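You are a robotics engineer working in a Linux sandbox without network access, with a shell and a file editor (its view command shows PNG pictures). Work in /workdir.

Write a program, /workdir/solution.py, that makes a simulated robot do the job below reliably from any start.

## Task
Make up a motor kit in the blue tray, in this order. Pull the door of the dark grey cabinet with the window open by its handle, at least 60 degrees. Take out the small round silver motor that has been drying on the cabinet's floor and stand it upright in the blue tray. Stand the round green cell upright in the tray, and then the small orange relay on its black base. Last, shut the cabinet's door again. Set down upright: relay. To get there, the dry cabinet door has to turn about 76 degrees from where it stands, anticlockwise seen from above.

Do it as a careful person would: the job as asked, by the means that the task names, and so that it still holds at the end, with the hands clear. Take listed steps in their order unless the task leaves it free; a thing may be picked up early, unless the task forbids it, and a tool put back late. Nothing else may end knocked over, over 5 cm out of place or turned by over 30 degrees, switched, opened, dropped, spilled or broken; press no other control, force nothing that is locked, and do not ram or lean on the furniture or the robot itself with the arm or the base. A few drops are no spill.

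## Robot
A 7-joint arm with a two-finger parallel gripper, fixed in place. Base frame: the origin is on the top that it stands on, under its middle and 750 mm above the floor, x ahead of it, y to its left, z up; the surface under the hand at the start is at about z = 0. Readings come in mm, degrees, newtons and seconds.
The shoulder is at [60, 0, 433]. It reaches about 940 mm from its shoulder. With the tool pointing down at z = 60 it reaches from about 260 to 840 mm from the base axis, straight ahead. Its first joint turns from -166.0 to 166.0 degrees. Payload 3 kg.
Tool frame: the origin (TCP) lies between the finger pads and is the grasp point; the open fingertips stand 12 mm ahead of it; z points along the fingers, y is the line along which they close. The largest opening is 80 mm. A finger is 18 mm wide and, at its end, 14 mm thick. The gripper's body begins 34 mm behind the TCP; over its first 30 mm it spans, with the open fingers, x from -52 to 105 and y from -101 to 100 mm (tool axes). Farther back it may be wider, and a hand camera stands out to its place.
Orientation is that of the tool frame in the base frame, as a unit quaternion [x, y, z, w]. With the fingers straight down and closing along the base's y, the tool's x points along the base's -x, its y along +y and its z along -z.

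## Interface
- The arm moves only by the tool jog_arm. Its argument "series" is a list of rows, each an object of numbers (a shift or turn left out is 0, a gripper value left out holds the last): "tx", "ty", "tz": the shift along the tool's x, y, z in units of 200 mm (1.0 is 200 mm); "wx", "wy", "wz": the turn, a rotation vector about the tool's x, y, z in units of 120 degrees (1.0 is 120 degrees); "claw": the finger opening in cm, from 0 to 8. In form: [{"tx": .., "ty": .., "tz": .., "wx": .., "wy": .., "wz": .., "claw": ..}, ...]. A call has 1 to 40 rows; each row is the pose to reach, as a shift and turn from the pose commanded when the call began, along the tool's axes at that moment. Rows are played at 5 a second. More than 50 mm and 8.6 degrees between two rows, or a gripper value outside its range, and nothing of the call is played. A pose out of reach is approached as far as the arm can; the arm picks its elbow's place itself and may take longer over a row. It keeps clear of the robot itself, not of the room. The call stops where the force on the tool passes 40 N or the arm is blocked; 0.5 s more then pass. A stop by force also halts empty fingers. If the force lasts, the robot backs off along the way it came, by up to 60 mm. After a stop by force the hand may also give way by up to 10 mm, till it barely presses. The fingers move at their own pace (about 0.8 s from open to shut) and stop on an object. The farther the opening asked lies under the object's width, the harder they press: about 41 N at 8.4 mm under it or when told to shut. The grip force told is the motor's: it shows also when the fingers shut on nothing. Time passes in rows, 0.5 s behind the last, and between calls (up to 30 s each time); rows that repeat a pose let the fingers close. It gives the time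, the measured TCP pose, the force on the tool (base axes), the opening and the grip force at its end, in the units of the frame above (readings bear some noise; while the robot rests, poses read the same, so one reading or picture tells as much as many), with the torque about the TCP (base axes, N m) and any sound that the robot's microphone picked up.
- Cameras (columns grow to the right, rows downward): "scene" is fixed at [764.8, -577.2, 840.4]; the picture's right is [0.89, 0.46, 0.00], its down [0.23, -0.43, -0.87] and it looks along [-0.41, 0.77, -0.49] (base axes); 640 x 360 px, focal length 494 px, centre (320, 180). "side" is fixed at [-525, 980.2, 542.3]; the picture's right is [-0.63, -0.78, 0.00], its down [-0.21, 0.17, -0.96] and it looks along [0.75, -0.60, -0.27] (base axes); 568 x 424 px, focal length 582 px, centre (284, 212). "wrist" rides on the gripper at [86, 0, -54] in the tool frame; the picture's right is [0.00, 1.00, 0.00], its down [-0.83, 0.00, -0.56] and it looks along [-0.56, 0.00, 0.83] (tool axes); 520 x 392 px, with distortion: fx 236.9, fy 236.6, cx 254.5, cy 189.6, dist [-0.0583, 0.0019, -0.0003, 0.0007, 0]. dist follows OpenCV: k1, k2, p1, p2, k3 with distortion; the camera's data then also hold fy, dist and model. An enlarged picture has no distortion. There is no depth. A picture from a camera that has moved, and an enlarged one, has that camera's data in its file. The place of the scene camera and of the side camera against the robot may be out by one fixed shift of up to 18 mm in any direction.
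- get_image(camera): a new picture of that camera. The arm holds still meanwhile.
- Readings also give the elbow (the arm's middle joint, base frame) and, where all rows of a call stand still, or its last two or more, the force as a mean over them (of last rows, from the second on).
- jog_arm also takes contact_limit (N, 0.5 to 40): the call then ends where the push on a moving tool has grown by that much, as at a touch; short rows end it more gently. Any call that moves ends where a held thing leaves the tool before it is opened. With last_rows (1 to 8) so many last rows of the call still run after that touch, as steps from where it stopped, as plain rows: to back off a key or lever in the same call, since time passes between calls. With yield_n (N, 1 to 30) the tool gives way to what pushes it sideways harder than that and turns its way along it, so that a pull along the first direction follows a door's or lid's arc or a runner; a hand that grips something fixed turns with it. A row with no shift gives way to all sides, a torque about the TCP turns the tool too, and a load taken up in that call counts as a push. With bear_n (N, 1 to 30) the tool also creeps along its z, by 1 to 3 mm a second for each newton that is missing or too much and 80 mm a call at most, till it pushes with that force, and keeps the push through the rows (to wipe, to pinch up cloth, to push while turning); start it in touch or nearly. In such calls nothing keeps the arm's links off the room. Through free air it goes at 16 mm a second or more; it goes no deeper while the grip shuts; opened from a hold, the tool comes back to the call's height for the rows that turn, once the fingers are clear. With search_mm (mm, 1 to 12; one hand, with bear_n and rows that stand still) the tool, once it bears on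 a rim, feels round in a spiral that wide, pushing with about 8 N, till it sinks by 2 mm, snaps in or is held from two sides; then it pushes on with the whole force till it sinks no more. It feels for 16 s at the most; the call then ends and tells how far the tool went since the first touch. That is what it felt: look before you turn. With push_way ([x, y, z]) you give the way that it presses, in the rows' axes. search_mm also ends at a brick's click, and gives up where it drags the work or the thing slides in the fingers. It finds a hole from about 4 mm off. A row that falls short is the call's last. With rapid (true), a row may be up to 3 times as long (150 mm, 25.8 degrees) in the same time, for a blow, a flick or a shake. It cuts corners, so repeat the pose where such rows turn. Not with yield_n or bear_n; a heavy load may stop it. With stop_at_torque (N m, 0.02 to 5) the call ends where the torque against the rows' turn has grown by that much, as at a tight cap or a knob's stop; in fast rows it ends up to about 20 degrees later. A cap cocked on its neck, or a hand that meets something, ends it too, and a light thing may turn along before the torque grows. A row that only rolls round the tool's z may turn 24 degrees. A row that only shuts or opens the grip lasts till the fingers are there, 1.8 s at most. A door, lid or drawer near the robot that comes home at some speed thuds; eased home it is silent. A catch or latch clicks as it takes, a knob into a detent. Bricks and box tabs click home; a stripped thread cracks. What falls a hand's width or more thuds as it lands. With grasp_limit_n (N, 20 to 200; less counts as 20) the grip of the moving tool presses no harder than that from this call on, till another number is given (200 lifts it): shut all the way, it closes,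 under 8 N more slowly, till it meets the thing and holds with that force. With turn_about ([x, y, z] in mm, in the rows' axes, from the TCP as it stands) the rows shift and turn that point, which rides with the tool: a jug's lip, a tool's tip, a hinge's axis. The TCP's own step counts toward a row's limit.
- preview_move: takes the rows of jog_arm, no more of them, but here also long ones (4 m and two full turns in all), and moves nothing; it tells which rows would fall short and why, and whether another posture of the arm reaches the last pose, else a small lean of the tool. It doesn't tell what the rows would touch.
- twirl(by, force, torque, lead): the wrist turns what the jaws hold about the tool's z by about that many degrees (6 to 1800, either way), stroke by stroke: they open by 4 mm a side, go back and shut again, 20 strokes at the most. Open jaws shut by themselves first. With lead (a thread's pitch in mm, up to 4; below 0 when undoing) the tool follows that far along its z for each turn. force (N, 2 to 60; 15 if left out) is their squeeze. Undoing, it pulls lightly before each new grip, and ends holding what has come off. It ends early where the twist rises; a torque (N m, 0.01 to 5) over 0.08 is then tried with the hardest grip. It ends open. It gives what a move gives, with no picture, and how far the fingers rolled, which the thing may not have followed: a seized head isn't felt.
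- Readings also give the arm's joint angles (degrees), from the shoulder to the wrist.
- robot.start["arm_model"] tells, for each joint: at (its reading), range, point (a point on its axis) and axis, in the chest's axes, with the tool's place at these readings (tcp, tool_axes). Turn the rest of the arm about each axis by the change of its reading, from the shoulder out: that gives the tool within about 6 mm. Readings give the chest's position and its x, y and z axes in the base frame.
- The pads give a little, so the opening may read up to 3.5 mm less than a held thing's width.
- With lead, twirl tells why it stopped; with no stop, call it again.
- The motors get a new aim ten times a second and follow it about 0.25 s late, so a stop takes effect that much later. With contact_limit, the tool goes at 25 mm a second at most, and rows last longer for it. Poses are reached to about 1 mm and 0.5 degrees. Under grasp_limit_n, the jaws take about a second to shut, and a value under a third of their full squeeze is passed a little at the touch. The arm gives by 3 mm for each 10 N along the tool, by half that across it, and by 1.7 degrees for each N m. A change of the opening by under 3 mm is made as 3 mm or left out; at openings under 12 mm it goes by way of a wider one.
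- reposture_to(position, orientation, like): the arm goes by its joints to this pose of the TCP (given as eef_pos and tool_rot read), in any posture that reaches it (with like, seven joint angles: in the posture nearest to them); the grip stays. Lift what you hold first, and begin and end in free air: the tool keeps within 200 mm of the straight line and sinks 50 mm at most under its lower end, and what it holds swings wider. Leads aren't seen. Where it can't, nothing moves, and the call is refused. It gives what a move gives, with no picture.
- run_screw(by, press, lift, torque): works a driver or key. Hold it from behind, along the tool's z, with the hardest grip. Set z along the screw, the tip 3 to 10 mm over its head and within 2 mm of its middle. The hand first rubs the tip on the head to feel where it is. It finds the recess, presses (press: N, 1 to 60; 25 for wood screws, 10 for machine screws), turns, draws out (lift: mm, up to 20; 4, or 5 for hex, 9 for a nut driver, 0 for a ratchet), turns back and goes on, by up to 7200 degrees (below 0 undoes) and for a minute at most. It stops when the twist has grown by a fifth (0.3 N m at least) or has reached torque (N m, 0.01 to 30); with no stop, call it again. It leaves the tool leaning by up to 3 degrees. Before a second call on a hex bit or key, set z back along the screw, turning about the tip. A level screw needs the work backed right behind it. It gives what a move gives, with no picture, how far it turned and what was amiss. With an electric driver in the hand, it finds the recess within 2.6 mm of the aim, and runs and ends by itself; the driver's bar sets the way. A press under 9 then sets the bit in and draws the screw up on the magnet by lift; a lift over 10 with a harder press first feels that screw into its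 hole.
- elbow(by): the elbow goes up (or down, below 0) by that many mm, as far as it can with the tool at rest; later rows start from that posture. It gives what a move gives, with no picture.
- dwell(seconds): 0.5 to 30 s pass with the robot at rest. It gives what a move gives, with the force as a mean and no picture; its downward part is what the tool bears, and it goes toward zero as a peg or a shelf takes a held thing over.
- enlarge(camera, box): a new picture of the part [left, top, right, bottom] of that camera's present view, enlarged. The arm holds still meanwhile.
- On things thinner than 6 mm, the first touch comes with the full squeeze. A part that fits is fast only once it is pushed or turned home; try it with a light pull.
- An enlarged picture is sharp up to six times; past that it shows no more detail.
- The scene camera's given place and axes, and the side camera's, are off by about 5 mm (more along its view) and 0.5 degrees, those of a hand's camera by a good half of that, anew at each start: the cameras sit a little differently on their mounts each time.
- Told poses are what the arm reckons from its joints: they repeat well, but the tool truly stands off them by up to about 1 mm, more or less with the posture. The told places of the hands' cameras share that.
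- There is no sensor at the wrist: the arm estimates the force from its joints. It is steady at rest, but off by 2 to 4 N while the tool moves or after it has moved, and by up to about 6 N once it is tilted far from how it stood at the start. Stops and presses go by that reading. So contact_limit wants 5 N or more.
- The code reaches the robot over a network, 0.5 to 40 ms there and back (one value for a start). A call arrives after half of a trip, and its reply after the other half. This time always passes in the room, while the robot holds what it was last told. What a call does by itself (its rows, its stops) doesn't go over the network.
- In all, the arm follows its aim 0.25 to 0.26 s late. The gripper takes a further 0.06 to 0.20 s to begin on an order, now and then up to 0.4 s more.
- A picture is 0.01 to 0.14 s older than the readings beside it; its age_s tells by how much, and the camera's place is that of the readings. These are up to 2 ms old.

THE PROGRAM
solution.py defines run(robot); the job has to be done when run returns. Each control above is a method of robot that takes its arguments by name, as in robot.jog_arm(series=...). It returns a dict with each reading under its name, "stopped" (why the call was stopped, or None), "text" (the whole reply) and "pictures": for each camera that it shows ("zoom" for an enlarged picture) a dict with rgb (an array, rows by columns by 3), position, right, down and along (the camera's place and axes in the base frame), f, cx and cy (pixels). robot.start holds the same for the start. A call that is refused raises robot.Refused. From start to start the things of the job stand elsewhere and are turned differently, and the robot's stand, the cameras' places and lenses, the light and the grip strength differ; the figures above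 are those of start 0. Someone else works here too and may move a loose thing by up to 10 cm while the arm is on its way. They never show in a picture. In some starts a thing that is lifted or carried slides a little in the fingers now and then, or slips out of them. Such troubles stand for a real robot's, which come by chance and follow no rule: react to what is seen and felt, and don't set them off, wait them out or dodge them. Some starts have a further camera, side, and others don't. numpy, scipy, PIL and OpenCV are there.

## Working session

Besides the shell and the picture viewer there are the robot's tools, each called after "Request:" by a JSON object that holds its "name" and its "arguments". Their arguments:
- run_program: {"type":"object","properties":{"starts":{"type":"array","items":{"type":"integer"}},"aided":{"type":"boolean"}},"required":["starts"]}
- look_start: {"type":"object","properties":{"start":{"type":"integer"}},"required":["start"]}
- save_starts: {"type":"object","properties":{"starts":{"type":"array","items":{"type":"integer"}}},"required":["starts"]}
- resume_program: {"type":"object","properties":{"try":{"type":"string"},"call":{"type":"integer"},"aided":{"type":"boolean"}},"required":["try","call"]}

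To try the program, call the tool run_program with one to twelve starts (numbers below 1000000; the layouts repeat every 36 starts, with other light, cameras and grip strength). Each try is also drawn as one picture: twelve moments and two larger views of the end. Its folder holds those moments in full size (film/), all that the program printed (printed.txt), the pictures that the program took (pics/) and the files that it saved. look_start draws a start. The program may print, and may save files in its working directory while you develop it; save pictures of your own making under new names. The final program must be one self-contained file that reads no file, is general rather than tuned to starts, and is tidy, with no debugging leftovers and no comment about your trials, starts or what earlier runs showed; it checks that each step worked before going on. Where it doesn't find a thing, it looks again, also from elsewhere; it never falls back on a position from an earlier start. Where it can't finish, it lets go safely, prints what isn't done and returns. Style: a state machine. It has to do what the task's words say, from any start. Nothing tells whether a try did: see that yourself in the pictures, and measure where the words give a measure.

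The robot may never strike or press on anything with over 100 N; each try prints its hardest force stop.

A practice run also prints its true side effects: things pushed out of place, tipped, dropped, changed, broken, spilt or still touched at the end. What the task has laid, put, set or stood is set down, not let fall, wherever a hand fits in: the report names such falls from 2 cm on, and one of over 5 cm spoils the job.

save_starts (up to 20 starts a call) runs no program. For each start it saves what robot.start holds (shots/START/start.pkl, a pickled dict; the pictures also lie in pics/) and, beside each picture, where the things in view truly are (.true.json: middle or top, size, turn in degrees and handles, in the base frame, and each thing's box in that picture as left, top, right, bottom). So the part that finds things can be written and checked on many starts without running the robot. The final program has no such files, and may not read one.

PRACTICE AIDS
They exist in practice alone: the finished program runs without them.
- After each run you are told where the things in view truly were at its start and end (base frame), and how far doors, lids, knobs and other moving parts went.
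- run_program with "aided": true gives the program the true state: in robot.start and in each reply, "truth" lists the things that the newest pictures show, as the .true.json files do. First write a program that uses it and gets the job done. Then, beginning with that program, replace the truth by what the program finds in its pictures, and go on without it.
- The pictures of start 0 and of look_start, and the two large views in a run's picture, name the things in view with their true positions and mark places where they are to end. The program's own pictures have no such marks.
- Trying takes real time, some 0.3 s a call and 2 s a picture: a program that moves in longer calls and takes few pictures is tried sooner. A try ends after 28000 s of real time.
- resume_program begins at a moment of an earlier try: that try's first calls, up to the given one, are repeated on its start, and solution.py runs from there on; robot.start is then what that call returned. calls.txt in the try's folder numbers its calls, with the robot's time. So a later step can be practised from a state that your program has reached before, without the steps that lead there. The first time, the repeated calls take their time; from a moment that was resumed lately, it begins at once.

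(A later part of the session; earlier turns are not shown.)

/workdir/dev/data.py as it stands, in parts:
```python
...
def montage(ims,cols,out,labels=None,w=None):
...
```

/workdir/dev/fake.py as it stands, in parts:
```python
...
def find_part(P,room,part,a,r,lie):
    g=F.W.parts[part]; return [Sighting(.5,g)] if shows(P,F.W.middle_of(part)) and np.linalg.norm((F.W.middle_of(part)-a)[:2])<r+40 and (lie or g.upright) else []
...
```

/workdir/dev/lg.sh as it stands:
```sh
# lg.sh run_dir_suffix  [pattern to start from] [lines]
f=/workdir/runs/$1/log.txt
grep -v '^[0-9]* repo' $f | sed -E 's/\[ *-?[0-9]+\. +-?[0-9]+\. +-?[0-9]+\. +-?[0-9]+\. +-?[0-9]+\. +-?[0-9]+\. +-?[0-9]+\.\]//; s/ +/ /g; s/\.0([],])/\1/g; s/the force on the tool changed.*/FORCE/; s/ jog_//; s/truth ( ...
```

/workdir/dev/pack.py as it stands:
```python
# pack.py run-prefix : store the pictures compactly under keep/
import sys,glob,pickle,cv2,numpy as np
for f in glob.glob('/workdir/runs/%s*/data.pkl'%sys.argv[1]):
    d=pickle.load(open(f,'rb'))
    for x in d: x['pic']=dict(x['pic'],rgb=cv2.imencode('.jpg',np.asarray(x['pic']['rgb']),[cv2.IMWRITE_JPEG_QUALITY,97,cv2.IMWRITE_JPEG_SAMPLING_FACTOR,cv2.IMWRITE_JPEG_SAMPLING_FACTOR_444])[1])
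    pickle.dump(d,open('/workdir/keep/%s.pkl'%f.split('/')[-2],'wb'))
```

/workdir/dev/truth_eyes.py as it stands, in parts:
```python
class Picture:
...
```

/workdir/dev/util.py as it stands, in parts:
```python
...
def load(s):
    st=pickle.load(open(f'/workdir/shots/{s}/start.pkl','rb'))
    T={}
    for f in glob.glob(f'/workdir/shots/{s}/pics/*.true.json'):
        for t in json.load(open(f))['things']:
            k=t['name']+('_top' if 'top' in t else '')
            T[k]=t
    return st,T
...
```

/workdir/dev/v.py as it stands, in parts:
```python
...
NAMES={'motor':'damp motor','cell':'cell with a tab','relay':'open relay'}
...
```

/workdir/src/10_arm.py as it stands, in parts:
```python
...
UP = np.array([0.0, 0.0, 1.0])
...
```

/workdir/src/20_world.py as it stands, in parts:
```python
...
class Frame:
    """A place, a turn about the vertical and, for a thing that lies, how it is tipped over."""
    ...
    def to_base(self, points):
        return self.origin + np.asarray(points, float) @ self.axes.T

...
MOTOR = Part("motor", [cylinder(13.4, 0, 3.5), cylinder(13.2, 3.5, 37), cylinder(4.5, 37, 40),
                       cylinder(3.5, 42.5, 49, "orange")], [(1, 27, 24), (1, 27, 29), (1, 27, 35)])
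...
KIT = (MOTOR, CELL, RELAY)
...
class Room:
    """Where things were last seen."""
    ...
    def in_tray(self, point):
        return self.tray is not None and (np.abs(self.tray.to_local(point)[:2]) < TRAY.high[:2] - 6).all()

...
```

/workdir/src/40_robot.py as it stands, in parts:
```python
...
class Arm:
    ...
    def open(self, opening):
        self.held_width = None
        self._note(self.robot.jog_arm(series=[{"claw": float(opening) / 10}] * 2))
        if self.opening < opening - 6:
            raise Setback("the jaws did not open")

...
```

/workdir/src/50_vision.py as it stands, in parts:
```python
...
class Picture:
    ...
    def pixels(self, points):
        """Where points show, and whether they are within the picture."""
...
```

View /workdir/dev/a.png

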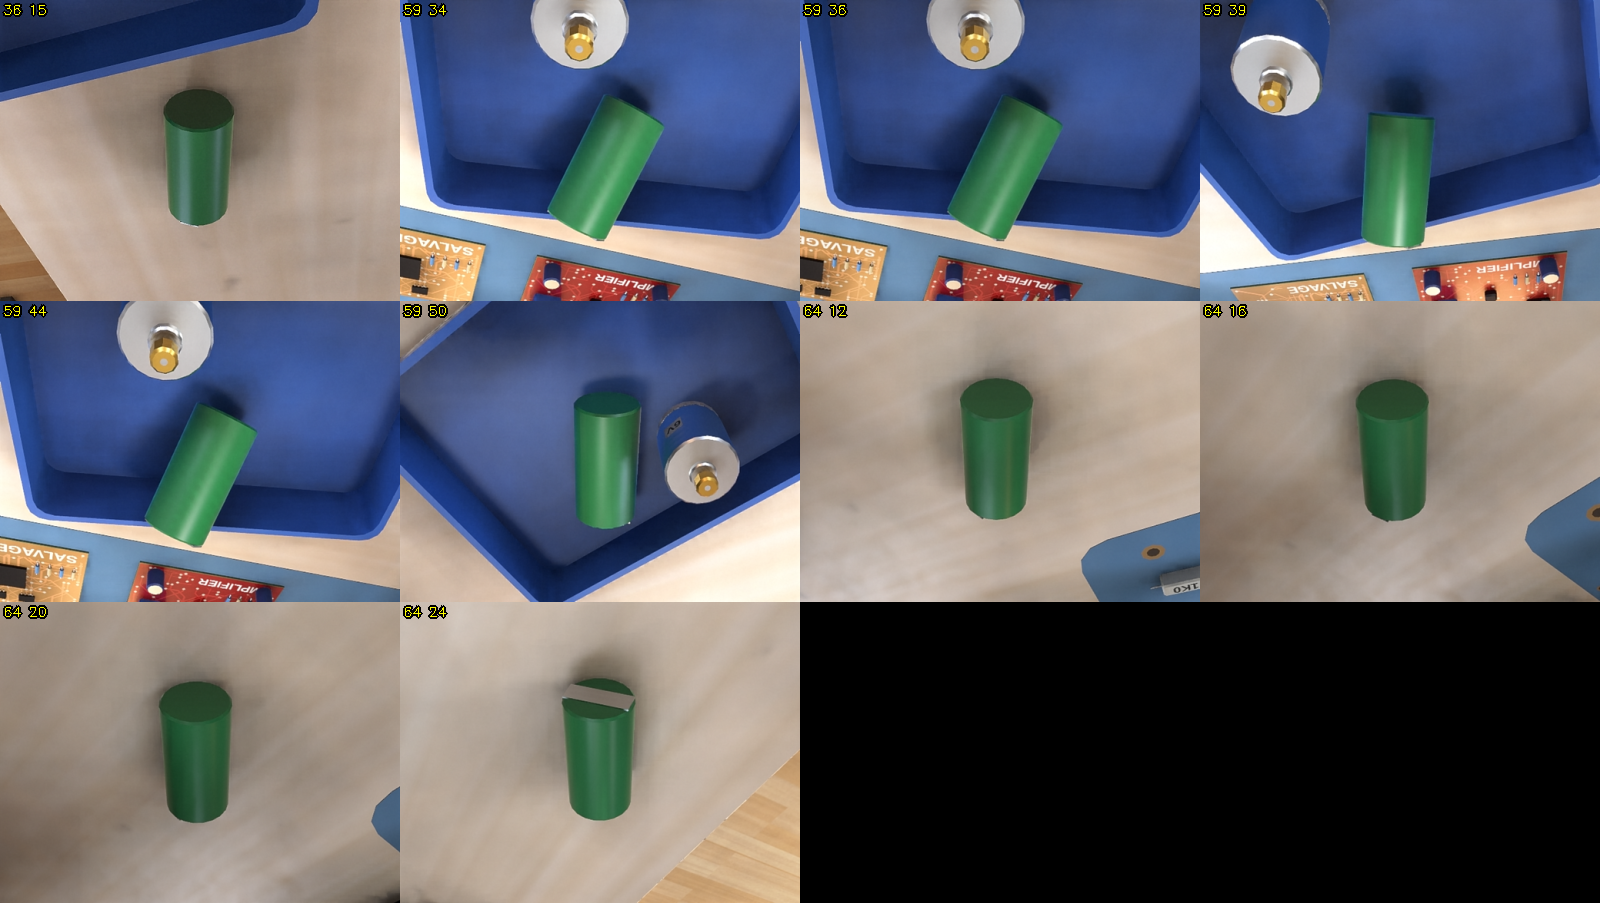

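```bash
cd /workdir; cat > dev/lg2.sh <<'E'
# states, setbacks, truth and the best sighting only
sh /workdir/dev/lg.sh "$1" "$2" 100000 | grep -v '^[0-9]* [0-9].*w [0-9.]* [0-9.]* *$' | sed -E 's/(find_part [a-z]+ [^;]*;[^;]*);.*/\1/; s/ LYING/L/g; s/find_part/fp/; s/^[0-9]+ PIC/PIC/' | awk '/^PIC/{printf "%s",$0; next}{print}' | head -${3:-100} | cut -c1-140
E
sh dev/lg2.sh 016_start59 "STATE pick motor" 150
```

```text
STATE pick motor 
PIC 5 fit_part motor 0.52 [504. 503.4 100. ] 0.0
 motor [503, 501, 125] yaw -137.0 tilt 0 [100, 149]
37 149.0 [454.3 454.1 137.4] F [1.2, 0, 0.5] w 0.0 28.8 stopped in row 12: the held thing left the tool; the commanded pose is ['heard: thud
 motor [418, 482, 14] yaw -83.0 tilt 90 [-2, 30]
 blue board tray [361, 353, 15] yaw 55.0 tilt 0 [0, 30]
SETBACK what the jaws held has slipped
STATE recover motor w27 [ 0. 0. 29.] lean 30
 motor [416, 483, 14] yaw -84.0 tilt 90 [-1, 29]
STATE locate motor 
PIC 6 fp motor 0.38 [485.8 233.2 13.4] 123.0L; 0.38 [442.4 485.1 13.4] 186.5L
PIC 7 fp motor 0.26 [472. 229.4 13.4] 42.5L; 0.26 [482.8 316.1 13.4] 328.0L
 fp motor 0.37 [470.9 230. 13.4] 40.0L; 0.31 [481.9 268.6 13.4] 53.5L
44 ZOOM 8 0.37 [470.9 230. 13.4] 40.0L; 0.31 [481.9 268.6 13.4] 53.5L; 0.30 [484. 282.9 0. ] 0.0
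PIC 9 fp motor 0.43 [442. 485.2 13.4] 186.5L; 0.25 [432.4 508.5 13.4] 219.0L
 fp motor 0.59 [442.5 484.8 13.4] 186.5L; 0.41 [391. 525. 13.4] 277.0L
48 ZOOM 10 0.59 [442.5 484.8 13.4] 186.5L; 0.41 [391. 525. 13.4] 277.0L; 0.39 [358.1 453.1 13.4] 34.5L
STATE pick motor 
 motor [409, 485, 14] yaw -85.0 tilt 90 [-2, 30]
 motor [402, 486, 14] yaw -87.0 tilt 90 [-4, 31]
PIC 11 fit_part motor 0.55 [439.2 487. 13.4] 186.5L
 motor [347, 491, 14] yaw -95.0 tilt 90 [-1, 29]
SETBACK the jaws shut to 0 mm, not to 27 mm
STATE recover motor 
STATE locate motor 
PIC 12 fp motor 0.42 [450.7 250.3 13.4] 45.5L; 0.40 [492.8 239.9 13.4] 136.0L
PIC 13 fp motor 0.28 [473.8 227. 13.4] 40.0L; 0.27 [450.7 250.4 13.4] 45.5L
 fp motor 0.37 [483.4 233.3 13.4] 91.0L; 0.37 [508.8 248.4 13.4] 107.0L
62 ZOOM 14 0.37 [483.4 233.3 13.4] 91.0L; 0.37 [508.8 248.4 13.4] 107.0L; 0.35 [497.5 293.3 13.4] 314.5L
PIC 15 fp motor 0.27 [483.4 235.8 13.4] 125.5L; 0.25 [449.8 250.7 13.4] 45.5L
 fp motor 0.34 [479.3 235.2 13.4] 122.5L; 0.32 [470.6 279.2 13.4] 352.0L
69 ZOOM 16 0.34 [479.3 235.2 13.4] 122.5L; 0.32 [470.6 279.2 13.4] 352.0L; 0.32 [446.5 252.2 13.4] 45.5L
PIC 17 fp motor 0.29 [483.5 235.8 13.4] 125.5L; 0.25 [449.8 250.7 13.4] 45.5L
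 fp motor 0.38 [469.8 228.9 13.4] 40.0L; 0.34 [480.1 235.5 13.4] 122.5L
72 ZOOM 18 0.38 [469.8 228.9 13.4] 40.0L; 0.34 [480.1 235.5 13.4] 122.5L; 0.30 [476.3 275.1 13.4] 64.0L
PIC 19 fp motor 0.44 [372.4 487.9 13.4] 173.5L; 0.25 [341.2 495.1 13.4] 298.5L
PIC 20 fp motor 0.43 [372.6 487.2 13.4] 176.0L; 0.21 [335. 489.6 13.4] -3.0L
 fp motor 0.63 [372.9 485.4 13.4] 173.5L; 0.36 [321.1 535.9 13.4] 277.0L
79 ZOOM 21 0.63 [372.9 485.4 13.4] 173.5L; 0.36 [321.1 535.9 13.4] 277.0L; 0.34 [286.9 515.7 13.4] 328.0L
STATE pick motor 
PIC 22 fit_part motor 0.61 [372.9 487.8 13.4] 176.0L
 motor [347, 490, 14] yaw -94.0 tilt 90 [-1, 29]
 motor [338, 490, 59] yaw -94.0 tilt 89 [44, 75]
STATE carry motor w27 [-5.1 -0. 35. ] lean 65
INJECT plan cell -0.014914266604460491
 motor [347, 376, 73] yaw 58.0 tilt 1 [48, 97]
PIC 23 motor [339, 361, 77] yaw 36.0 tilt 14 [49, 106]
 motor [340, 368, 92] yaw 11.0 tilt 30 [62, 122]
 motor [362, 384, 118] yaw -15.0 tilt 45 [89, 147]
 motor [405, 392, 155] yaw -41.0 tilt 58 [129, 181]
PIC 24 find_tray 0.72 [363. 352. 0.] 55.8
STATE carry motor w27 [-5.1 -0. 35. ] lean 65
 motor [331, 354, 72] yaw 57.0 tilt 5 [46, 98]
 motor [325, 351, 72] yaw 64.0 tilt 0 [48, 97]
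STATE set_down motor w27 [-5.1 -0. 35. ] lean 65
95 277.8 [320.7 352.9 35.6] F [-0.1, -0.8, 1.4] w 26.4 39.9 stopped in row 33: FORCE
 motor [325, 351, 28] yaw 64.0 tilt 0 [3, 52]
 motor [325, 351, 30] yaw 64.0 tilt 0 [6, 55]
97 280.4 [320.6 352.8 35.8] F [-0.2, -1.4, 1] w 26.4 39.7 stopped in row 5: FORCE
 motor [325, 351, 28] yaw 64.0 tilt 0 [3, 52]
STATE check_kit motor 
PIC 25 find_tray 0.74 [362.5 351.5 0. ] 55.8
 fp motor 0.57 [326. 348.8 3. ] 0.0; 0.27 [342.6 399.1 16.4] 250.5L
STATE locate cell 
PIC 26 fp cell 0.66 [395.9 83. 0. ] 0.0; 0.26 [462.4 114. 0. ] 0.0
STATE pick cell 
PIC 27 fit_part cell 0.60 [395. 83.3 0. ] 0.0
 cell [395, 82, 25] yaw 172.0 tilt 0 [0, 50]
 cell [402, 83, 70] yaw 172.0 tilt 0 [45, 95]
STATE carry cell w26 [ 0. 0. 42.] lean 20
INJECT drop
 cell [402, 83, 25] yaw 172.0 tilt 0 [0, 50]
SETBACK what the jaws held has slipped
STATE recover cell w26 [ 0. 0. 42.] lean 20
STATE locate cell 
PIC 28 fp cell 0.55 [402.9 82. 0. ] 0.0; 0.42 [486.1 87.8 13. ] 136.0L
STATE pick cell 
PIC 29 fit_part cell 0.65 [402. 82.4 0. ] 0.0
 cell [404, 83, 25] yaw 172.0 tilt 0 [0, 50]
 cell [400, 78, 55] yaw 174.0 tilt 2 [30, 81]
STATE carry cell w26 [ 0. 0. 42.] lean 20
 cell [478, 69, 116] yaw -173.0 tilt 15 [87, 145]
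 cell [546, 78, 199] yaw -158.0 tilt 28 [168, 229]
 cell [597, 100, 299] yaw -141.0 tilt 42 [268, 330]
 cell [624, 132, 412] yaw -121.0 tilt 55 [383, 442]
 cell [612, 258, 431] yaw -91.0 tilt 57 [403, 460]
 cell [563, 369, 436] yaw -66.0 tilt 55 [408, 464]
 cell [493, 453, 429] yaw -44.0 tilt 50 [403, 455]
 cell [469, 442, 343] yaw -41.0 tilt 71 [320, 367]
 cell [430, 421, 241] yaw -22.0 tilt 59 [214, 269]
 cell [383, 382, 146] yaw -1.0 tilt 46 [116, 176]
 cell [337, 322, 66] yaw 20.0 tilt 33 [36, 97]
PIC 30STATE set_down cell w26 [ 0. 0. 42.] lean 20
150 381.9 [336.9 312.9 80.8] F [-0.7, -1.3, 1.2] w 25.0 40.1 stopped in row 7: FORCE
 cell [338, 322, 60] yaw 20.0 tilt 33 [29, 90]
 cell [337, 322, 63] yaw 20.0 tilt 33 [32, 93]
152 384.4 [336.9 313.3 81. ] F [-0.2, -0.9, 0.7] w 25.0 40.4 stopped in row 4: FORCE
 cell [337, 322, 60] yaw 20.0 tilt 33 [29, 90]
 cell [337, 322, 66] yaw 20.0 tilt 33 [35, 96]
SETBACK something is in the cell's way down
STATE recover cell w26 [ 0. 0. 42.] lean 20
STATE carry cell w26 [ 0. 0. 42.] lean 20
 cell [382, 341, 66] yaw 65.0 tilt 33 [36, 97]
STATE set_down cell w26 [ 0. 0. 42.] lean 20
155 396.6 [387.4 335.6 51.7] F [-0.3, -1, 0.7] w 25.0 39.9 stopped in row 27: FORCE
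 cell [382, 342, 31] yaw 65.0 tilt 33 [0, 61]
 cell [382, 342, 34] yaw 65.0 tilt 33 [4, 65]
157 399.1 [387.4 335.6 51.6] F [-0.8, -0.5, 0.4] w 25.0 40.0 stopped in row 5: FORCE
 cell [382, 342, 31] yaw 65.0 tilt 33 [0, 61]
 cell [385, 329, 28] yaw 58.0 tilt 57 [-1, 57]
 blue board tray [362, 353, 15] yaw 55.0 tilt 0 [0, 30]
STATE check_kit cell 
PIC 31 find_tray 0.68 [363.3 351. 0. ] 55.8
 fp motor 0.61 [326.5 349.7 3. ] 0.0; 0.27 [354. 319.8 16.4] 125.0L
 fp cell 0.66 [370.6 350.8 16. ] 312.0L; 0.65 [404.2 314.2 16. ] 133.0L
STATE locate cell 
PIC 32 fp cell 0.61 [374.5 345. 16. ] 309.0L; 0.58 [405.7 305.9 16. ] 128.0L
PIC 33 fp cell 0.35 [400.2 302.3 16. ] 117.0L; 0.23 [374.2 330.8 16. ] 37.0L
 fp cell 0.27 [374.9 329.3 16. ] 35.0L; 0.25 [415.3 358.5 16. ] 216.0L
167 ZOOM 34 0.27 [374.9 329.3 16. ] 35.0L; 0.25 [415.3 358.5 16. ] 216.0L; 0.25 [382.7 326.4 3. ] 0.0
PIC 35 fp cell 0.36 [400.4 302.1 16. ] 117.0L; 0.23 [372.8 331.2 16. ] 32.0L
 fp cell 0.26 [374.9 328.4 16. ] 37.5L; 0.26 [383.4 326.6 3. ] 0.0
170 ZOOM 36 0.26 [374.9 328.4 16. ] 37.5L; 0.26 [383.4 326.6 3. ] 0.0; 0.25 [415.3 358. 16. ] 216.0L
PIC 37 fp cell 0.64 [401.5 309.5 16. ] 125.5L; 0.63 [373.2 350.1 16. ] 304.0L
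PIC 38 fp cell 0.47 [401. 309.1 16. ] 125.5L; 0.46 [372.9 349.4 16. ] 304.0L
 fp cell 0.54 [385.1 327.6 3. ] 0.0; 0.49 [369.1 352.9 16. ] 304.0L
177 ZOOM 39 0.54 [385.1 327.6 3. ] 0.0; 0.49 [369.1 352.9 16. ] 304.0L; 0.47 [396.5 310.8 16. ] 122.5L
STATE pick cell 
PIC 40 fit_part cell 0.29 [409.1 302.1 16. ] 128.5L
SETBACK the cell is no longer where it was
STATE recover cell 
STATE locate cell 
PIC 41 fp cell 0.26 [372.6 332.4 16. ] 32.0L; 0.26 [424.6 258. 13. ] 314.5L
PIC 42 fp cell 0.64 [373.1 348.8 16. ] 306.5L; 0.64 [401.9 309.1 16. ] 125.5L
PIC 43 fp cell 0.51 [403. 310.1 16. ] 128.0L; 0.50 [372.9 349.4 16. ] 306.5L
 fp cell 0.28 [382.4 326.7 3. ] 0.0; 0.26 [374.1 329.1 16. ] 32.0L
190 ZOOM 44 0.28 [382.4 326.7 3. ] 0.0; 0.26 [374.1 329.1 16. ] 32.0L; 0.25 [417.2 355. 16. ] 211.0L
STATE pick cell 
PIC 45 fit_part cell 0.28 [406.7 306.9 16. ] 128.0L
 cell [390, 335, 28] yaw 77.0 tilt 54 [-1, 57]
 blue board tray [363, 352, 15] yaw 55.0 tilt 0 [0, 30]
 cell [383, 340, 72] yaw 76.0 tilt 55 [43, 101]
STATE carry cell w26 [-9. 0. 42.] lean 65
 cell [346, 397, 77] yaw -179.0 tilt 145 [46, 108]
PIC 46STATE set_down cell w26 [-9. 0. 42.] lean 65
199 491.6 [347.8 394.6 41. ] F [-1, -1.6, 1] w 24.5 40.2 stopped in row 34: FORCE
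 motor [323, 353, 28] yaw 66.0 tilt 0 [3, 52]
 cell [347, 397, 31] yaw -179.0 tilt 145 [0, 62]
 blue board tray [360, 356, 15] yaw 57.0 tilt 0 [0, 30]
 cell [347, 397, 34] yaw -179.0 tilt 145 [3, 65]
```

```bash
cd /workdir; sh dev/lg2.sh 016_start59 "STATE pick motor" 250 | tail -n +151 | head -50; echo ---; grep -h 'tray' runs/011_start59/log.txt | head -5; grep -n 'tray' runs/016_start59/log.txt | head -4; sed -n '/^13[0-9] /,/^150 /p' runs/016_start59/log.txt | head -50 | cut -c1-150
```

```text
 blue board tray [360, 357, 15] yaw 58.0 tilt 0 [0, 30]
201 494.1 [347.8 394.9 41. ] F [-0.7, -1.5, 1] w 24.5 40.1 stopped in row 4: FORCE
 cell [347, 397, 31] yaw -179.0 tilt 145 [0, 62]
 cell [352, 374, 16] yaw -158.0 tilt 90 [0, 32]
STATE check_kit cell 
PIC 47 find_tray 0.71 [361.3 355. 0. ] 58.5
 fp motor 0.64 [324.5 352.2 3. ] 0.0; 0.30 [331.5 404.9 16.4] 261.5L
 fp cell 0.75 [343.5 395.3 16. ] 293.5L; 0.75 [362.9 349.3 16. ] 112.0L
STATE locate cell 
PIC 48 fp cell 0.62 [344.5 396. 16. ] 293.5L; 0.62 [363.9 350.4 16. ] 112.0L
PIC 49 fp cell 0.69 [362.5 350.2 16. ] 112.0L; 0.68 [343.5 396. 16. ] 293.5L
 fp cell 0.77 [362.5 350.7 16. ] 112.0L; 0.74 [343.3 396.5 16. ] 293.5L
211 ZOOM 50 0.77 [362.5 350.7 16. ] 112.0L; 0.74 [343.3 396.5 16. ] 293.5L; 0.42 [354.6 370.3 3. ] 0.0
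STATE pick cell 
PIC 51 fit_part cell 0.51 [361.8 349. 16. ] 112.0L
 motor [323, 350, 27] yaw 66.0 tilt 0 [3, 52]
 motor [323, 350, 28] yaw 66.0 tilt 0 [3, 52]
 cell [349, 383, 60] yaw -158.0 tilt 90 [44, 76]
STATE carry cell w26 [-9. -0. 42.] lean 65
 cell [348, 390, 73] yaw 44.0 tilt 1 [47, 98]
PIC 52STATE set_down cell w26 [-9. -0. 42.] lean 65
221 544.8 [343.3 398.4 42.7] F [-0.3, -1.6, 1.4] w 24.8 39.6 stopped in row 33: FORCE
 cell [348, 390, 28] yaw 44.0 tilt 0 [3, 53]
 cell [348, 390, 31] yaw 44.0 tilt 0 [6, 56]
223 547.5 [343.6 398.6 42.6] F [-0.5, -1.3, 0.2] w 24.8 40.2 stopped in row 5: FORCE
 cell [348, 390, 28] yaw 44.0 tilt 0 [3, 53]
 cell [348, 391, 28] yaw 44.0 tilt 0 [3, 53]
STATE check_kit cell 
PIC 53 find_tray 0.72 [361. 355. 0.] 58.5
 fp motor 0.61 [324.5 349. 3. ] 0.0; 0.27 [325.8 311. 16.4] 91.0L
 fp cell 0.53 [349.3 389.6 3. ] 0.0; 0.30 [340.9 366.1 16. ] 69.5L
STATE locate relay 
PIC 54 fp relay 0.46 [167.6 267.7 0. ] 75.0; 0.46 [167.4 267.5 0. ] 256.0
STATE pick relay 
PIC 55 fit_part relay 0.64 [165.3 267.1 0. ] 75.0
 relay [166, 269, 13] yaw -104.0 tilt 0 [0, 26]
 relay [166, 271, 60] yaw -104.0 tilt 0 [46, 73]
STATE carry relay w16 [ 0. 0. 19.5] lean 10
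 relay [399, 359, 77] yaw 164.0 tilt 3 [63, 90]
 relay [400, 359, 56] yaw 164.0 tilt 3 [43, 70]
PIC 56STATE set_down relay w16 [ 0. 0. 19.5] lean 10
244 598.6 [398.5 359.3 24.7] F [0.5, 0.2, 1.8] w 14.7 39.9 stopped in row 29: FORCE
 relay [400, 359, 17] yaw 164.0 tilt 2 [3, 30]
 relay [400, 359, 20] yaw 164.0 tilt 2 [6, 34]
246 601.1 [398.7 358.9 24.6] F [0.6, 0.6, 1.7] w 14.7 40.2 stopped in row 4: FORCE
 relay [400, 359, 17] yaw 164.0 tilt 2 [3, 30]
 relay [400, 359, 16] yaw 164.0 tilt 0 [3, 29]
STATE check_kit relay 
PIC 57 find_tray 0.69 [361. 355. 0.] 58.5
 fp relay 0.56 [401.3 357.5 3. ] 165.5; 0.53 [401.3 357.5 3. ] 344.0
---
   find_tray 0.73 [385.3 372.8   0. ] 49.3
STATE carry motor (1, 29, 30, 'into_tray')
   find_tray 0.35 [384.9 376.3   0. ] 47.0
STATE set_down motor (1, 29, 30, 'into_tray')
   find_tray 0.76 [385.3 370.    0. ] 49.3
19:   find_tray 0.72 [385.3 372.8   0. ] 49.3
56:   truth blue board tray [361.0, 353.0, 15.0] yaw 55.0 tilt 0 [0.0, 30.0]
150:   find_tray 0.72 [363. 352.   0.] 55.8
169:   find_tray 0.74 [362.5 351.5   0. ] 55.8
130 repo 353.8 [473.4  82.1 266.4] [ 49.  -5. -42. 152.  23.  34.  26.] F [-0.4, -0.5, 1.3] w 49.9 0.1   dq 0.7
131 repo 355.4 [499.8  54.  220.1] [ 22.   6. -14. 150.  61.  22.  13.] F [0.6, 0.7, 1.2] w 49.9 0.0   dq 1.2
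132 repo 357.0 [465.7  26.  147.1] [ -2.  17.  10. 148.  98.  12.   1.] F [0.9, 0.8, 0.2] w 49.9 0.1   dq 0.4
133 repo 358.5 [390.5  61.2 107.8] [-25.  28.  34. 146. 132.   1.  -8.] F [0.9, -0.3, 0.1] w 49.9 0.1   dq 4.2
134 PIC 29
   fit_part cell 0.65 [402.   82.4   0. ] 0.0
135 jog_ 362.1 [402.2  82.4  41.8] [ -7.  38.  18. 138. 141.   8. -15.] F [-0.1, 0.2, 0.6] w 49.9 0.1   
136 jog_ 363.4 [402.8  82.6  41.4] [ -7.  38.  18. 138. 141.   9. -15.] F [-0.5, 0.1, 0.8] w 25.7 40.2   
   truth cell with a tab [404.0, 83.0, 25.0] yaw 172.0 tilt 0 [0.0, 50.0]
137 jog_ 365.5 [398.3  76.   88.2] [-17.  31.  27. 143. 138.   4. -12.] F [0.7, 1.2, 0.4] w 24.8 39.7   
   truth cell with a tab [400.0, 78.0, 55.0] yaw 174.0 tilt 2 [30.0, 81.0]
STATE carry cell w26 [ 0.  0. 42.] lean 20
138 repo 368.7 [469.4  69.5 147.9] [-13.  21.  26. 141. 127.   4. -12.] F [0.4, 0.0, -0.4] w 24.8 40.1   dq 1.4
   truth cell with a tab [478.0, 69.0, 116.0] yaw -173.0 tilt 15 [87.0, 145.0]
139 repo 369.7 [530.1  78.4 227.7] [ -5.  11.  21. 141. 114.   4.  -8.] F [0.1, 1.0, 0.1] w 24.8 39.7   dq 1.2
   truth cell with a tab [546.0, 78.0, 199.0] yaw -158.0 tilt 28 [168.0, 229.0]
140 repo 370.7 [574.8  99.7 323.9] [ -4.   2.  23. 139. 102.   4.  -6.] F [-0.1, -1.1, 0.9] w 24.8 40.1   dq 2.8
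   truth cell with a tab [597.0, 100.0, 299.0] yaw -141.0 tilt 42 [268.0, 330.0]
141 repo 371.9 [596.9 129.7 431.8] [  4.  -8.  17. 138.  90.   5.  -6.] F [-1.4, -1.1, -0.6] w 24.8 39.8   dq 0.8
   truth cell with a tab [624.0, 132.0, 412.0] yaw -121.0 tilt 55 [383.0, 442.0]
142 repo 373.3 [586.7 247.2 450.5] [  8.  -6.  22. 135.  67.  11.  -2.] F [-0.3, -0.6, -1.1] w 24.8 39.8   dq 1.1
   truth cell with a tab [612.0, 258.0, 431.0] yaw -91.0 tilt 57 [403.0, 460.0]
143 repo 374.7 [541.8 353.6 456.3] [ 10.  -5.  28. 132.  45.  17.   1.] F [-0.1, -0.4, -0.4] w 24.8 40.0   dq 2.8
   truth cell with a tab [563.0, 369.0, 436.0] yaw -66.0 tilt 55 [408.0, 464.0]
144 repo 375.9 [477.  434.5 451.3] [ 13.  -3.  33. 130.  23.  24.   4.] F [0.4, 0.0, 1.0] w 24.8 40.2   dq 4.5
   truth cell with a tab [493.0, 453.0, 429.0] yaw -44.0 tilt 50 [403.0, 455.0]
145 repo 376.9 [454.8 427.9 354.3] [ 14.   5.  33. 131.   8.  26.   1.] F [1.0, 0.5, 0.0] w 25.1 40.1   dq 6.4
   truth cell with a tab [469.0, 442.0, 343.0] yaw -41.0 tilt 71 [320.0, 367.0]
146 repo 378.0 [419.9 407.  256. ] [ 27.  14.  20. 133.  -3.  28.  -3.] F [-0.4, 1.5, 1.5] w 25.0 39.8   dq 0.3
   truth cell with a tab [430.0, 421.0, 241.0] yaw -22.0 tilt 59 [214.0, 269.0]
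147 repo 379.0 [377.9 369.6 164.4] [ 34.  22.  14. 134. -16.  31.  -7.] F [0.1, 0.9, 0.2] w 25.0 40.0   dq 0.4
   truth cell with a tab [383.0, 382.0, 146.0] yaw -1.0 tilt 46 [116.0, 176.0]
148 repo 380.0 [336.4 313.4  86.8] [ 40.  30.   9. 136. -30.  34.  -9.] F [-0.7, -0.5, 0.6] w 25.0 39.7   dq 1.5
   truth cell with a tab [337.0, 322.0, 66.0] yaw 20.0 tilt 33 [36.0, 97.0]
149 PIC 30
STATE set_down cell w26 [ 0.  0. 42.] lean 20
150 jog_ 381.9 [336.9 312.9  80.8] [ 40.  32.   8. 136. -31.  33.  -8.] F [-0.7, -1.3, 1.2] w 25.0 40.1 stopped in row 7: the force on the tool change
```

```bash
cd /workdir
sh dev/lg2.sh 016_start38 "STATE pick motor" 400 | grep -v '^ fp\|ZOOM' | cut -c1-120 | head -75
```

```text
STATE pick motor 
PIC 5 fit_part motor 0.57 [504. 504.6 100. ] 0.0
 motor [501, 503, 125] yaw -135.0 tilt 0 [100, 149]
 motor [451, 451, 133] yaw -135.0 tilt 0 [108, 157]
STATE carry motor w27 [ 0. 0. 24.] lean 30
INJECT plan motor 0.6270895238642692
 motor [375, 471, 69] yaw -138.0 tilt 0 [45, 94]
 motor [375, 470, 96] yaw -138.0 tilt 0 [71, 120]
INJECT drop
 motor [339, 459, 17] yaw -76.0 tilt 90 [-1, 35]
SETBACK what the jaws held has slipped
STATE recover motor w27 [ 0. 0. 24.] lean 30
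STATE locate motor 
PIC 6 fp motor 0.36 [489.5 243.2 13.4] 138.5L; 0.34 [489.1 311. 13.4] 309.5L
PIC 7 fp motor 0.32 [480.7 236.7 13.4] 122.5L; 0.30 [456.8 273. 13.4] -16.0L
PIC 9 fp motor 0.28 [488.4 312. 13.4] 309.5L; 0.25 [473.3 288.8 13.4] -18.5L
PIC 11 fp motor 0.36 [481. 236.9 13.4] 125.5L; 0.34 [445.4 251. 13.4] 45.5L
PIC 13 fp motor 0.33 [361.9 473.5 16.4] 205.5L; 0.31 [502.3 405.2 13.4] 221.5L
PIC 14 fp motor 0.34 [363.8 466.2 16.4] 194.5L; 0.24 [324.6 456. 16.4] 10.5L
PIC 16 fp motor 0.15 [434.7 392.9 0. ] 0.0; 0.13 [535.7 374.3 13.4] 325.0L
PIC 18 fp motor 0.27 [162.6 -61.2 13.4] 218.5L; 0.25 [111.9 -61.7 13.4] 296.0L
PIC 19 fp motor 0.37 [364.1 463.4 16.4] 192.0L; 0.31 [ 33.2 257.6 13.4] 229.0L
PIC 20 fp motor 0.35 [364.3 463.8 16.4] 192.0L; 0.25 [324.7 455.6 16.4] 10.5L
PIC 22 fp motor 0.14 [ 40.1 252. 13.4] 224.0L; 0.11 [ 58.6 212.4 13.4] 181.0L
PIC 24 fp motor 0.38 [477. 295. 13.4] 317.5L; 0.33 [411.4 217.5 13.4] 18.5L
PIC 25 fp motor 0.28 [449.5 255. 13.4] 45.5L; 0.25 [467.2 239.1 13.4] 32.0L
PIC 27 fp motor 0.27 [449.2 252. 13.4] 48.0L; 0.22 [482.2 236.7 13.4] 128.0L
PIC 29 fp motor 0.29 [448.1 251.3 13.4] 48.0L; 0.22 [448.4 228. 13.4] 82.5L
PIC 31 fp motor 0.33 [ 294.6 -103.5 13.4] 245.5L; 0.29 [162.6 -47.1 13.4] 216.0L
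PIC 32 fp motor 0.21 [ 298. -201.1 13.4] 18.5L; 0.20 [ 254.8 -135.6 13.4] 96.0L
PIC 34 fp motor 0.20 [169. -64.4 13.4] 197.5L; 0.17 [ 160.1 -106.3 13.4] 146.5L
117 301.8 [272.3 -45.9 172.4] F [1.4, 0.6, 0.8] w 0.0 28.8 stopped in row 12: the arm was blocked (arm near the robot's 
SETBACK the hand was stopped (stopped in row 12: the arm was blocked (arm near the robot's body); the commanded pose is 
STATE recover motor 
STATE locate motor 
PIC 36 fp motor 0.35 [488.1 241.4 13.4] 136.0L; 0.34 [489. 310.3 13.4] 309.5L
PIC 37 fp motor 0.31 [448.9 254.4 13.4] 45.5L; 0.29 [481.7 237. 13.4] 122.5L
PIC 39 fp motor 0.26 [471.9 284.2 13.4] -13.5L; 0.24 [488.3 311.9 13.4] 309.0L
PIC 41 fp motor 0.36 [480.5 236.9 13.4] 125.5L; 0.34 [445.4 250.9 13.4] 45.5L
STATE pick motor 
PIC 43 fit_part motor 0.23 [482.4 244.4 13.4] 128.0L
 amplifier board [503, 272, 7] yaw -138.0 tilt 0 [0, 14]
SETBACK the jaws shut to 8 mm, not to 27 mm
STATE recover motor 
STATE locate motor 
PIC 44 fp motor 0.39 [491.4 240.1 13.4] 120.0L; 0.36 [491. 300.2 13.4] 304.0L
PIC 45 fp motor 0.29 [472.9 245. 13.4] 26.5L; 0.27 [492.5 241.8 13.4] 122.5L
PIC 47 fp motor 0.31 [492.9 274.8 13.4] 51.0L; 0.25 [491.3 240.7 13.4] 120.0L
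PIC 49 fp motor 0.26 [491.1 240.3 13.4] 120.0L; 0.25 [532.5 290.3 13.4] 224.0L
PIC 51 fp motor 0.33 [466.4 239.1 13.4] 26.5L; 0.33 [439.9 349.7 0. ] 0.0
PIC 52 fp motor 0.32 [485.6 240.5 13.4] 122.5L; 0.31 [465.9 240.9 13.4] 24.0L
PIC 54 fp motor 0.23 [463.8 300.7 13.4] 312.0L; 0.21 [453.3 319.5 13.4] 341.5L
PIC 56 fp motor 0.23 [510.7 291.9 13.4] 218.5L; 0.22 [432.2 236.8 13.4] 32.0L
PIC 58 fp motor 0.33 [495.6 294.5 13.4] 322.5L; 0.27 [511.2 286. 0. ] 0.0
PIC 59 fp motor 0.24 [475.6 237.8 13.4] 34.5L; 0.24 [477.2 294.3 13.4] 320.0L
PIC 61 fp motor 0.35 [363.8 463.6 16.4] 192.0L; 0.32 [ 34.7 257.7 13.4] 226.5L
PIC 62 fp motor 0.32 [363.6 463.8 16.4] 192.0L; 0.25 [324.2 455.1 16.4] 13.0L
PIC 64 fp motor 0.16 [ 34.4 257.4 13.4] 226.5L; 0.13 [ 47.1 257.7 13.4] 139.0L
PIC 66 fp motor 0.38 [418. 217.4 13.4] 24.0L; 0.35 [439.6 285.4 13.4] 21.0L
PIC 67 fp motor 0.27 [454.3 255.7 13.4] 45.0L; 0.21 [374.5 179.2 13.4] 45.5L
PIC 69 fp motor 0.26 [453.9 255.6 13.4] 45.0L; 0.23 [474. 310.1 13.4] 331.0L
PIC 71 fp motor 0.29 [456.8 260. 13.4] 42.5L; 0.27 [474.1 242.9 13.4] 29.5L
PIC 73 fp motor 0.35 [282.3 -96.2 13.4] 248.0L; 0.35 [ 359.7 -248.7 13.4] 101.5L
PIC 74 fp motor 0.25 [ 305.6 -190.9 13.4] -16.0L; 0.24 [ 296.1 -105.9 13.4] 227.0L
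PIC 76 fp motor 0.31 [ 395.4 -187.4 13.4] 202.5L; 0.28 [ 359. -247.6 13.4] 101.5L
PIC 78 fp motor 0.22 [482.9 230.5 13.4] 42.5L; 0.17 [540. 279.4 13.4] 216.0L
PIC 80 fp motor 0.38 [492.7 242.5 13.4] 125.0L; 0.35 [478.7 292. 13.4] 320.0L
PIC 81 fp motor 0.31 [493. 242.9 13.4] 125.0L; 0.30 [467.8 278.4 13.4] -18.5L
PIC 83 fp motor 0.35 [492.6 242.8 13.4] 125.0L; 0.31 [471.2 245.8 13.4] 21.5L
PIC 85 fp motor 0.30 [488.8 240.1 13.4] 120.0L; 0.26 [476. 235.7 13.4] 34.5L
PIC 87 fp motor 0.39 [ 252.2 -123.4 13.4] 77.0L; 0.37 [ 297.8 -104.9 13.4] 141.5L
PIC 88 fp motor 0.25 [ 296.2 -106.4 13.4] 141.5L; 0.21 [ 225.3 -110. 13.4] 42.5L
PIC 90 fp motor 0.30 [ 298.5 -104.4 13.4] 141.5L; 0.28 [ 253.1 -122.6 13.4] 77.5L
PIC 92 fp motor 0.33 [ 301.5 -205.1 13.4] 21.0L; 0.29 [ 393.7 -219.3 13.4] 146.5L
PIC 94 fp motor 0.14 [417.6 559.4 113.4] 314.5L; 0.12 [436.4 502.1 13.4] 323.0L
```

```bash
cd /workdir; cat > dev/k.py <<'E'
exec(open('/workdir/dev/v.py').read())
def kept(pat='*'):
    out=[]
    for f in sorted(glob.glob('/workdir/keep/%s.pkl'%pat)):
        for i,x in enumerate(pickle.load(open(f,'rb'))):
            x['run']=f.split('/')[-1][:-4]; x['i']=i; x['pic']['rgb']=cv2.imdecode(x['pic']['rgb'],1); out.append(x)
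            for k in ('position','right','down','along'): x['pic'][k]=np.array(x['pic'][k],float)
    return out
def roomof(x,without=None):
    r=x['room']; return Room(Frame(*r['cab']),r['door'],r['tray'] and Frame(*r['tray']),{p:Frame(*r['parts'][p.name]) for p in KIT if p.name in r['parts'] and p is not without})
def pic(x): return Picture(x['pic'],None if x['tag'].startswith('zoom') else 250,x['corr'])
def cand(x): return Frame(*x['cand'][1:])
def istrue(x,part,frame,tol=12): return np.linalg.norm(frame.to_base(part.middle)-x['truth'][NAMES[part.name]]['centre'])<tol
E
python - <<'E'
exec(open('/workdir/dev/k.py').read())
Z=[x for x in kept() if x['tag']=='zoom motor']; T=[x for x in Z if istrue(x,MOTOR,cand(x))]; print(len(Z),len(T))
montage([x['pic']['rgb'][60:340,90:430,::-1].copy() for x in T[:32]],8,'/workdir/dev/a.png',[x['run'][-2:]+' %d'%x['i'] for x in T],w=230)
E
```

```text
148 20
```

View /workdir/dev/a.png

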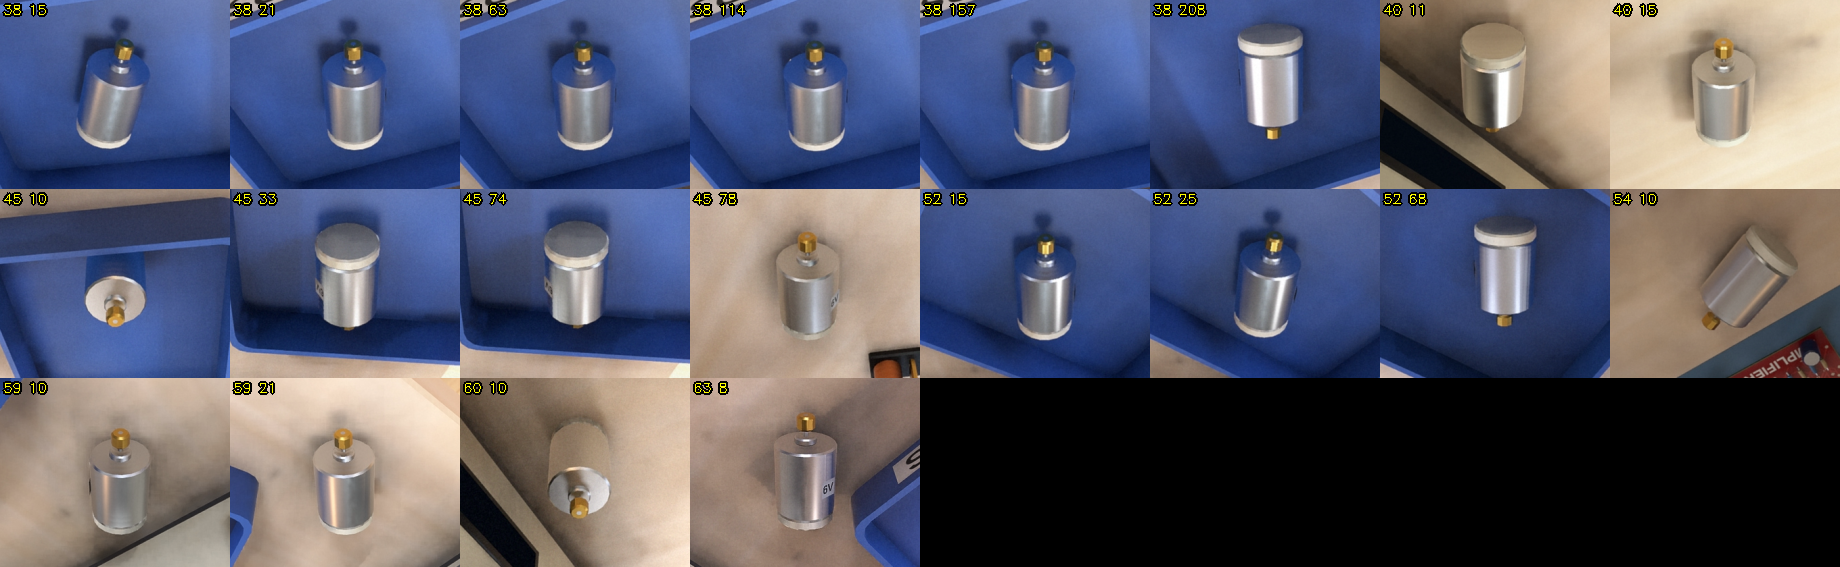

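```bash
cd /workdir; cat > dev/t_zoom.py <<'E'
exec(open('/workdir/dev/k.py').read())
D=kept(); Z=[(D[k-1],x) for k,x in enumerate(D) if x['tag']=='zoom motor'][int(sys.argv[1])::2]
def crest(f):
    if f.upright: return f.to_base([(9*np.cos(a),9*np.sin(a),37) for a in np.arange(8)*np.pi/4])
    return f.to_base(np.linspace(6,34,8)[:,None]*UP)+13*UP
def chroma(P,f):
    px,ok=P.pixels(crest(f)); c=np.log(cv2.remap(P.rgb,px[None],None,cv2.INTER_LINEAR,borderMode=cv2.BORDER_REPLICATE)[0]+6); return np.sort(c.max(1)-c.min(1))[[1,4,6]],c.mean(1).std()
out=[]
for w,x in Z:
    R=roomof(x,MOTOR); m=cand(x).to_base(MOTOR.middle); P=pic(x)
    for s in find_part([P],R,MOTOR,m,10,True)[:2]:
        t=x['truth']['damp motor']; true=istrue(x,MOTOR,s.frame,6) and s.frame.upright==(t['tilt']<10)
        out.append((x['run'][-2:],x['i'],true,istrue(x,MOTOR,s.frame,35),s.frame.upright,R.in_tray(s.frame.origin),s.score,*chroma(P,s.frame),*chroma(pic(w),s.frame)))
pickle.dump(out,open('/tmp/z%s.pkl'%sys.argv[1],'wb'))
E
export OMP_NUM_THREADS=1; python dev/t_zoom.py 0 & python dev/t_zoom.py 1; wait; python - <<'E'
import pickle,numpy as np
np.set_printoptions(precision=2,suppress=True)
O=pickle.load(open('/tmp/z0.pkl','rb'))+pickle.load(open('/tmp/z1.pkl','rb'))
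f=lambda o:print(o[0],o[1],'U' if o[4] else 'L','tray' if o[5] else '','near' if o[3] else '','%.2f'%o[6],o[7],'%.2f'%o[8],o[9])
print('TRUE'); [f(o) for o in sorted(O) if o[2]]
print('FALSE top'); [f(o) for o in sorted([o for o in O if not o[2]],key=lambda o:-o[6])[:16]]
print('FALSE grey'); [f(o) for o in sorted([o for o in O if not o[2] and o[7][2]<.45],key=lambda o:-o[6])[:12]]
E
```

```text
TRUE
38 15 L tray near 0.46 [0.05 0.08 0.1 ] 0.10 [0.07 0.09 0.09]
38 21 L tray near 0.42 [0.02 0.05 0.07] 0.08 [0.06 0.09 0.09]
38 63 L tray near 0.43 [0.03 0.05 0.07] 0.07 [0.05 0.08 0.09]
38 114 L tray near 0.42 [0.03 0.05 0.06] 0.06 [0.03 0.06 0.07]
38 157 L tray near 0.42 [0.03 0.05 0.08] 0.08 [0.07 0.09 0.09]
38 208 L tray near 0.50 [0.07 0.09 0.09] 0.01 [0.05 0.05 0.05]
40 11 L  near 0.62 [0.12 0.13 0.14] 0.37 [0.08 0.09 0.1 ]
40 15 L  near 0.63 [0.05 0.06 0.07] 0.01 [0.05 0.07 0.07]
45 10 U tray near 0.57 [0.08 0.13 0.23] 0.18 [0.07 0.12 0.2 ]
45 33 L tray near 0.34 [0.02 0.04 0.04] 0.09 [0.01 0.02 0.03]
45 74 L tray near 0.35 [0.03 0.04 0.05] 0.09 [0.02 0.03 0.04]
45 78 L  near 0.60 [0.02 0.03 0.04] 0.01 [0.04 0.06 0.06]
52 15 L tray near 0.37 [0.04 0.05 0.06] 0.12 [0.04 0.06 0.06]
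52 25 L tray near 0.39 [0.04 0.05 0.05] 0.14 [0.02 0.06 0.06]
52 68 L tray near 0.51 [0.04 0.05 0.05] 0.01 [0.03 0.04 0.04]
54 10 L  near 0.70 [0.11 0.11 0.12] 0.03 [0.09 0.11 0.11]
59 10 L  near 0.59 [0.   0.01 0.02] 0.14 [0.01 0.03 0.04]
59 21 L  near 0.63 [0.05 0.09 0.09] 0.03 [0.06 0.07 0.09]
60 10 U  near 0.61 [0.03 0.1  0.67] 0.44 [0.01 0.12 0.39]
63 8 L  near 0.65 [0.12 0.14 0.15] 0.08 [0.12 0.13 0.14]
FALSE top
52 39 L   0.47 [0.05 1.69 1.99] 0.35 [0.53 1.45 1.58]
45 28 L   0.42 [0.2  0.54 1.61] 0.57 [0.23 0.86 1.54]
54 10 L   0.42 [0.34 0.34 0.35] 0.01 [0.33 0.34 0.35]
52 18 L   0.42 [0.18 1.17 1.69] 0.65 [0.19 1.29 1.65]
38 120 L   0.42 [0.11 0.13 0.13] 0.04 [0.15 0.17 0.17]
59 10 L  near 0.41 [0.21 0.23 0.24] 0.05 [0.21 0.23 0.24]
52 53 L   0.41 [0.16 1.67 1.92] 0.76 [0.17 1.3  1.33]
38 33 L   0.41 [0.18 0.21 0.25] 0.38 [0.15 0.2  0.22]
45 59 L   0.41 [0.22 1.71 2.03] 0.44 [0.29 1.53 2.  ]
45 61 L   0.40 [0.21 1.19 1.49] 0.56 [0.23 0.83 1.61]
45 10 L tray  0.40 [0.63 0.7  0.73] 0.08 [0.64 0.69 0.77]
63 8 L  near 0.40 [0.22 0.23 0.25] 0.08 [0.19 0.22 0.25]
38 28 L   0.40 [0.25 0.92 1.08] 0.45 [0.68 0.91 0.97]
38 77 L   0.40 [0.03 0.05 0.06] 0.05 [0.04 0.05 0.06]
45 26 L   0.40 [0.22 1.36 1.91] 0.50 [0.3  1.53 1.72]
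45 63 L   0.40 [0.21 0.66 1.39] 0.41 [0.21 0.87 1.58]
FALSE grey
54 10 L   0.42 [0.34 0.34 0.35] 0.01 [0.33 0.34 0.35]
38 120 L   0.42 [0.11 0.13 0.13] 0.04 [0.15 0.17 0.17]
59 10 L  near 0.41 [0.21 0.23 0.24] 0.05 [0.21 0.23 0.24]
38 33 L   0.41 [0.18 0.21 0.25] 0.38 [0.15 0.2  0.22]
63 8 L  near 0.40 [0.22 0.23 0.25] 0.08 [0.19 0.22 0.25]
38 77 L   0.40 [0.03 0.05 0.06] 0.05 [0.04 0.05 0.06]
45 40 L   0.39 [0.   0.14 0.19] 0.39 [0.05 0.06 0.07]
45 78 L  near 0.38 [0.23 0.24 0.25] 0.07 [0.21 0.22 0.25]
60 10 L   0.37 [0.21 0.23 0.25] 0.06 [0.2  0.25 0.26]
38 167 L   0.35 [0.04 0.15 0.18] 0.07 [0.05 0.14 0.18]
59 21 L  near 0.35 [0.2  0.21 0.22] 0.11 [0.21 0.22 0.22]
40 15 L  near 0.35 [0.23 0.24 0.24] 0.10 [0.24 0.24 0.25]
```

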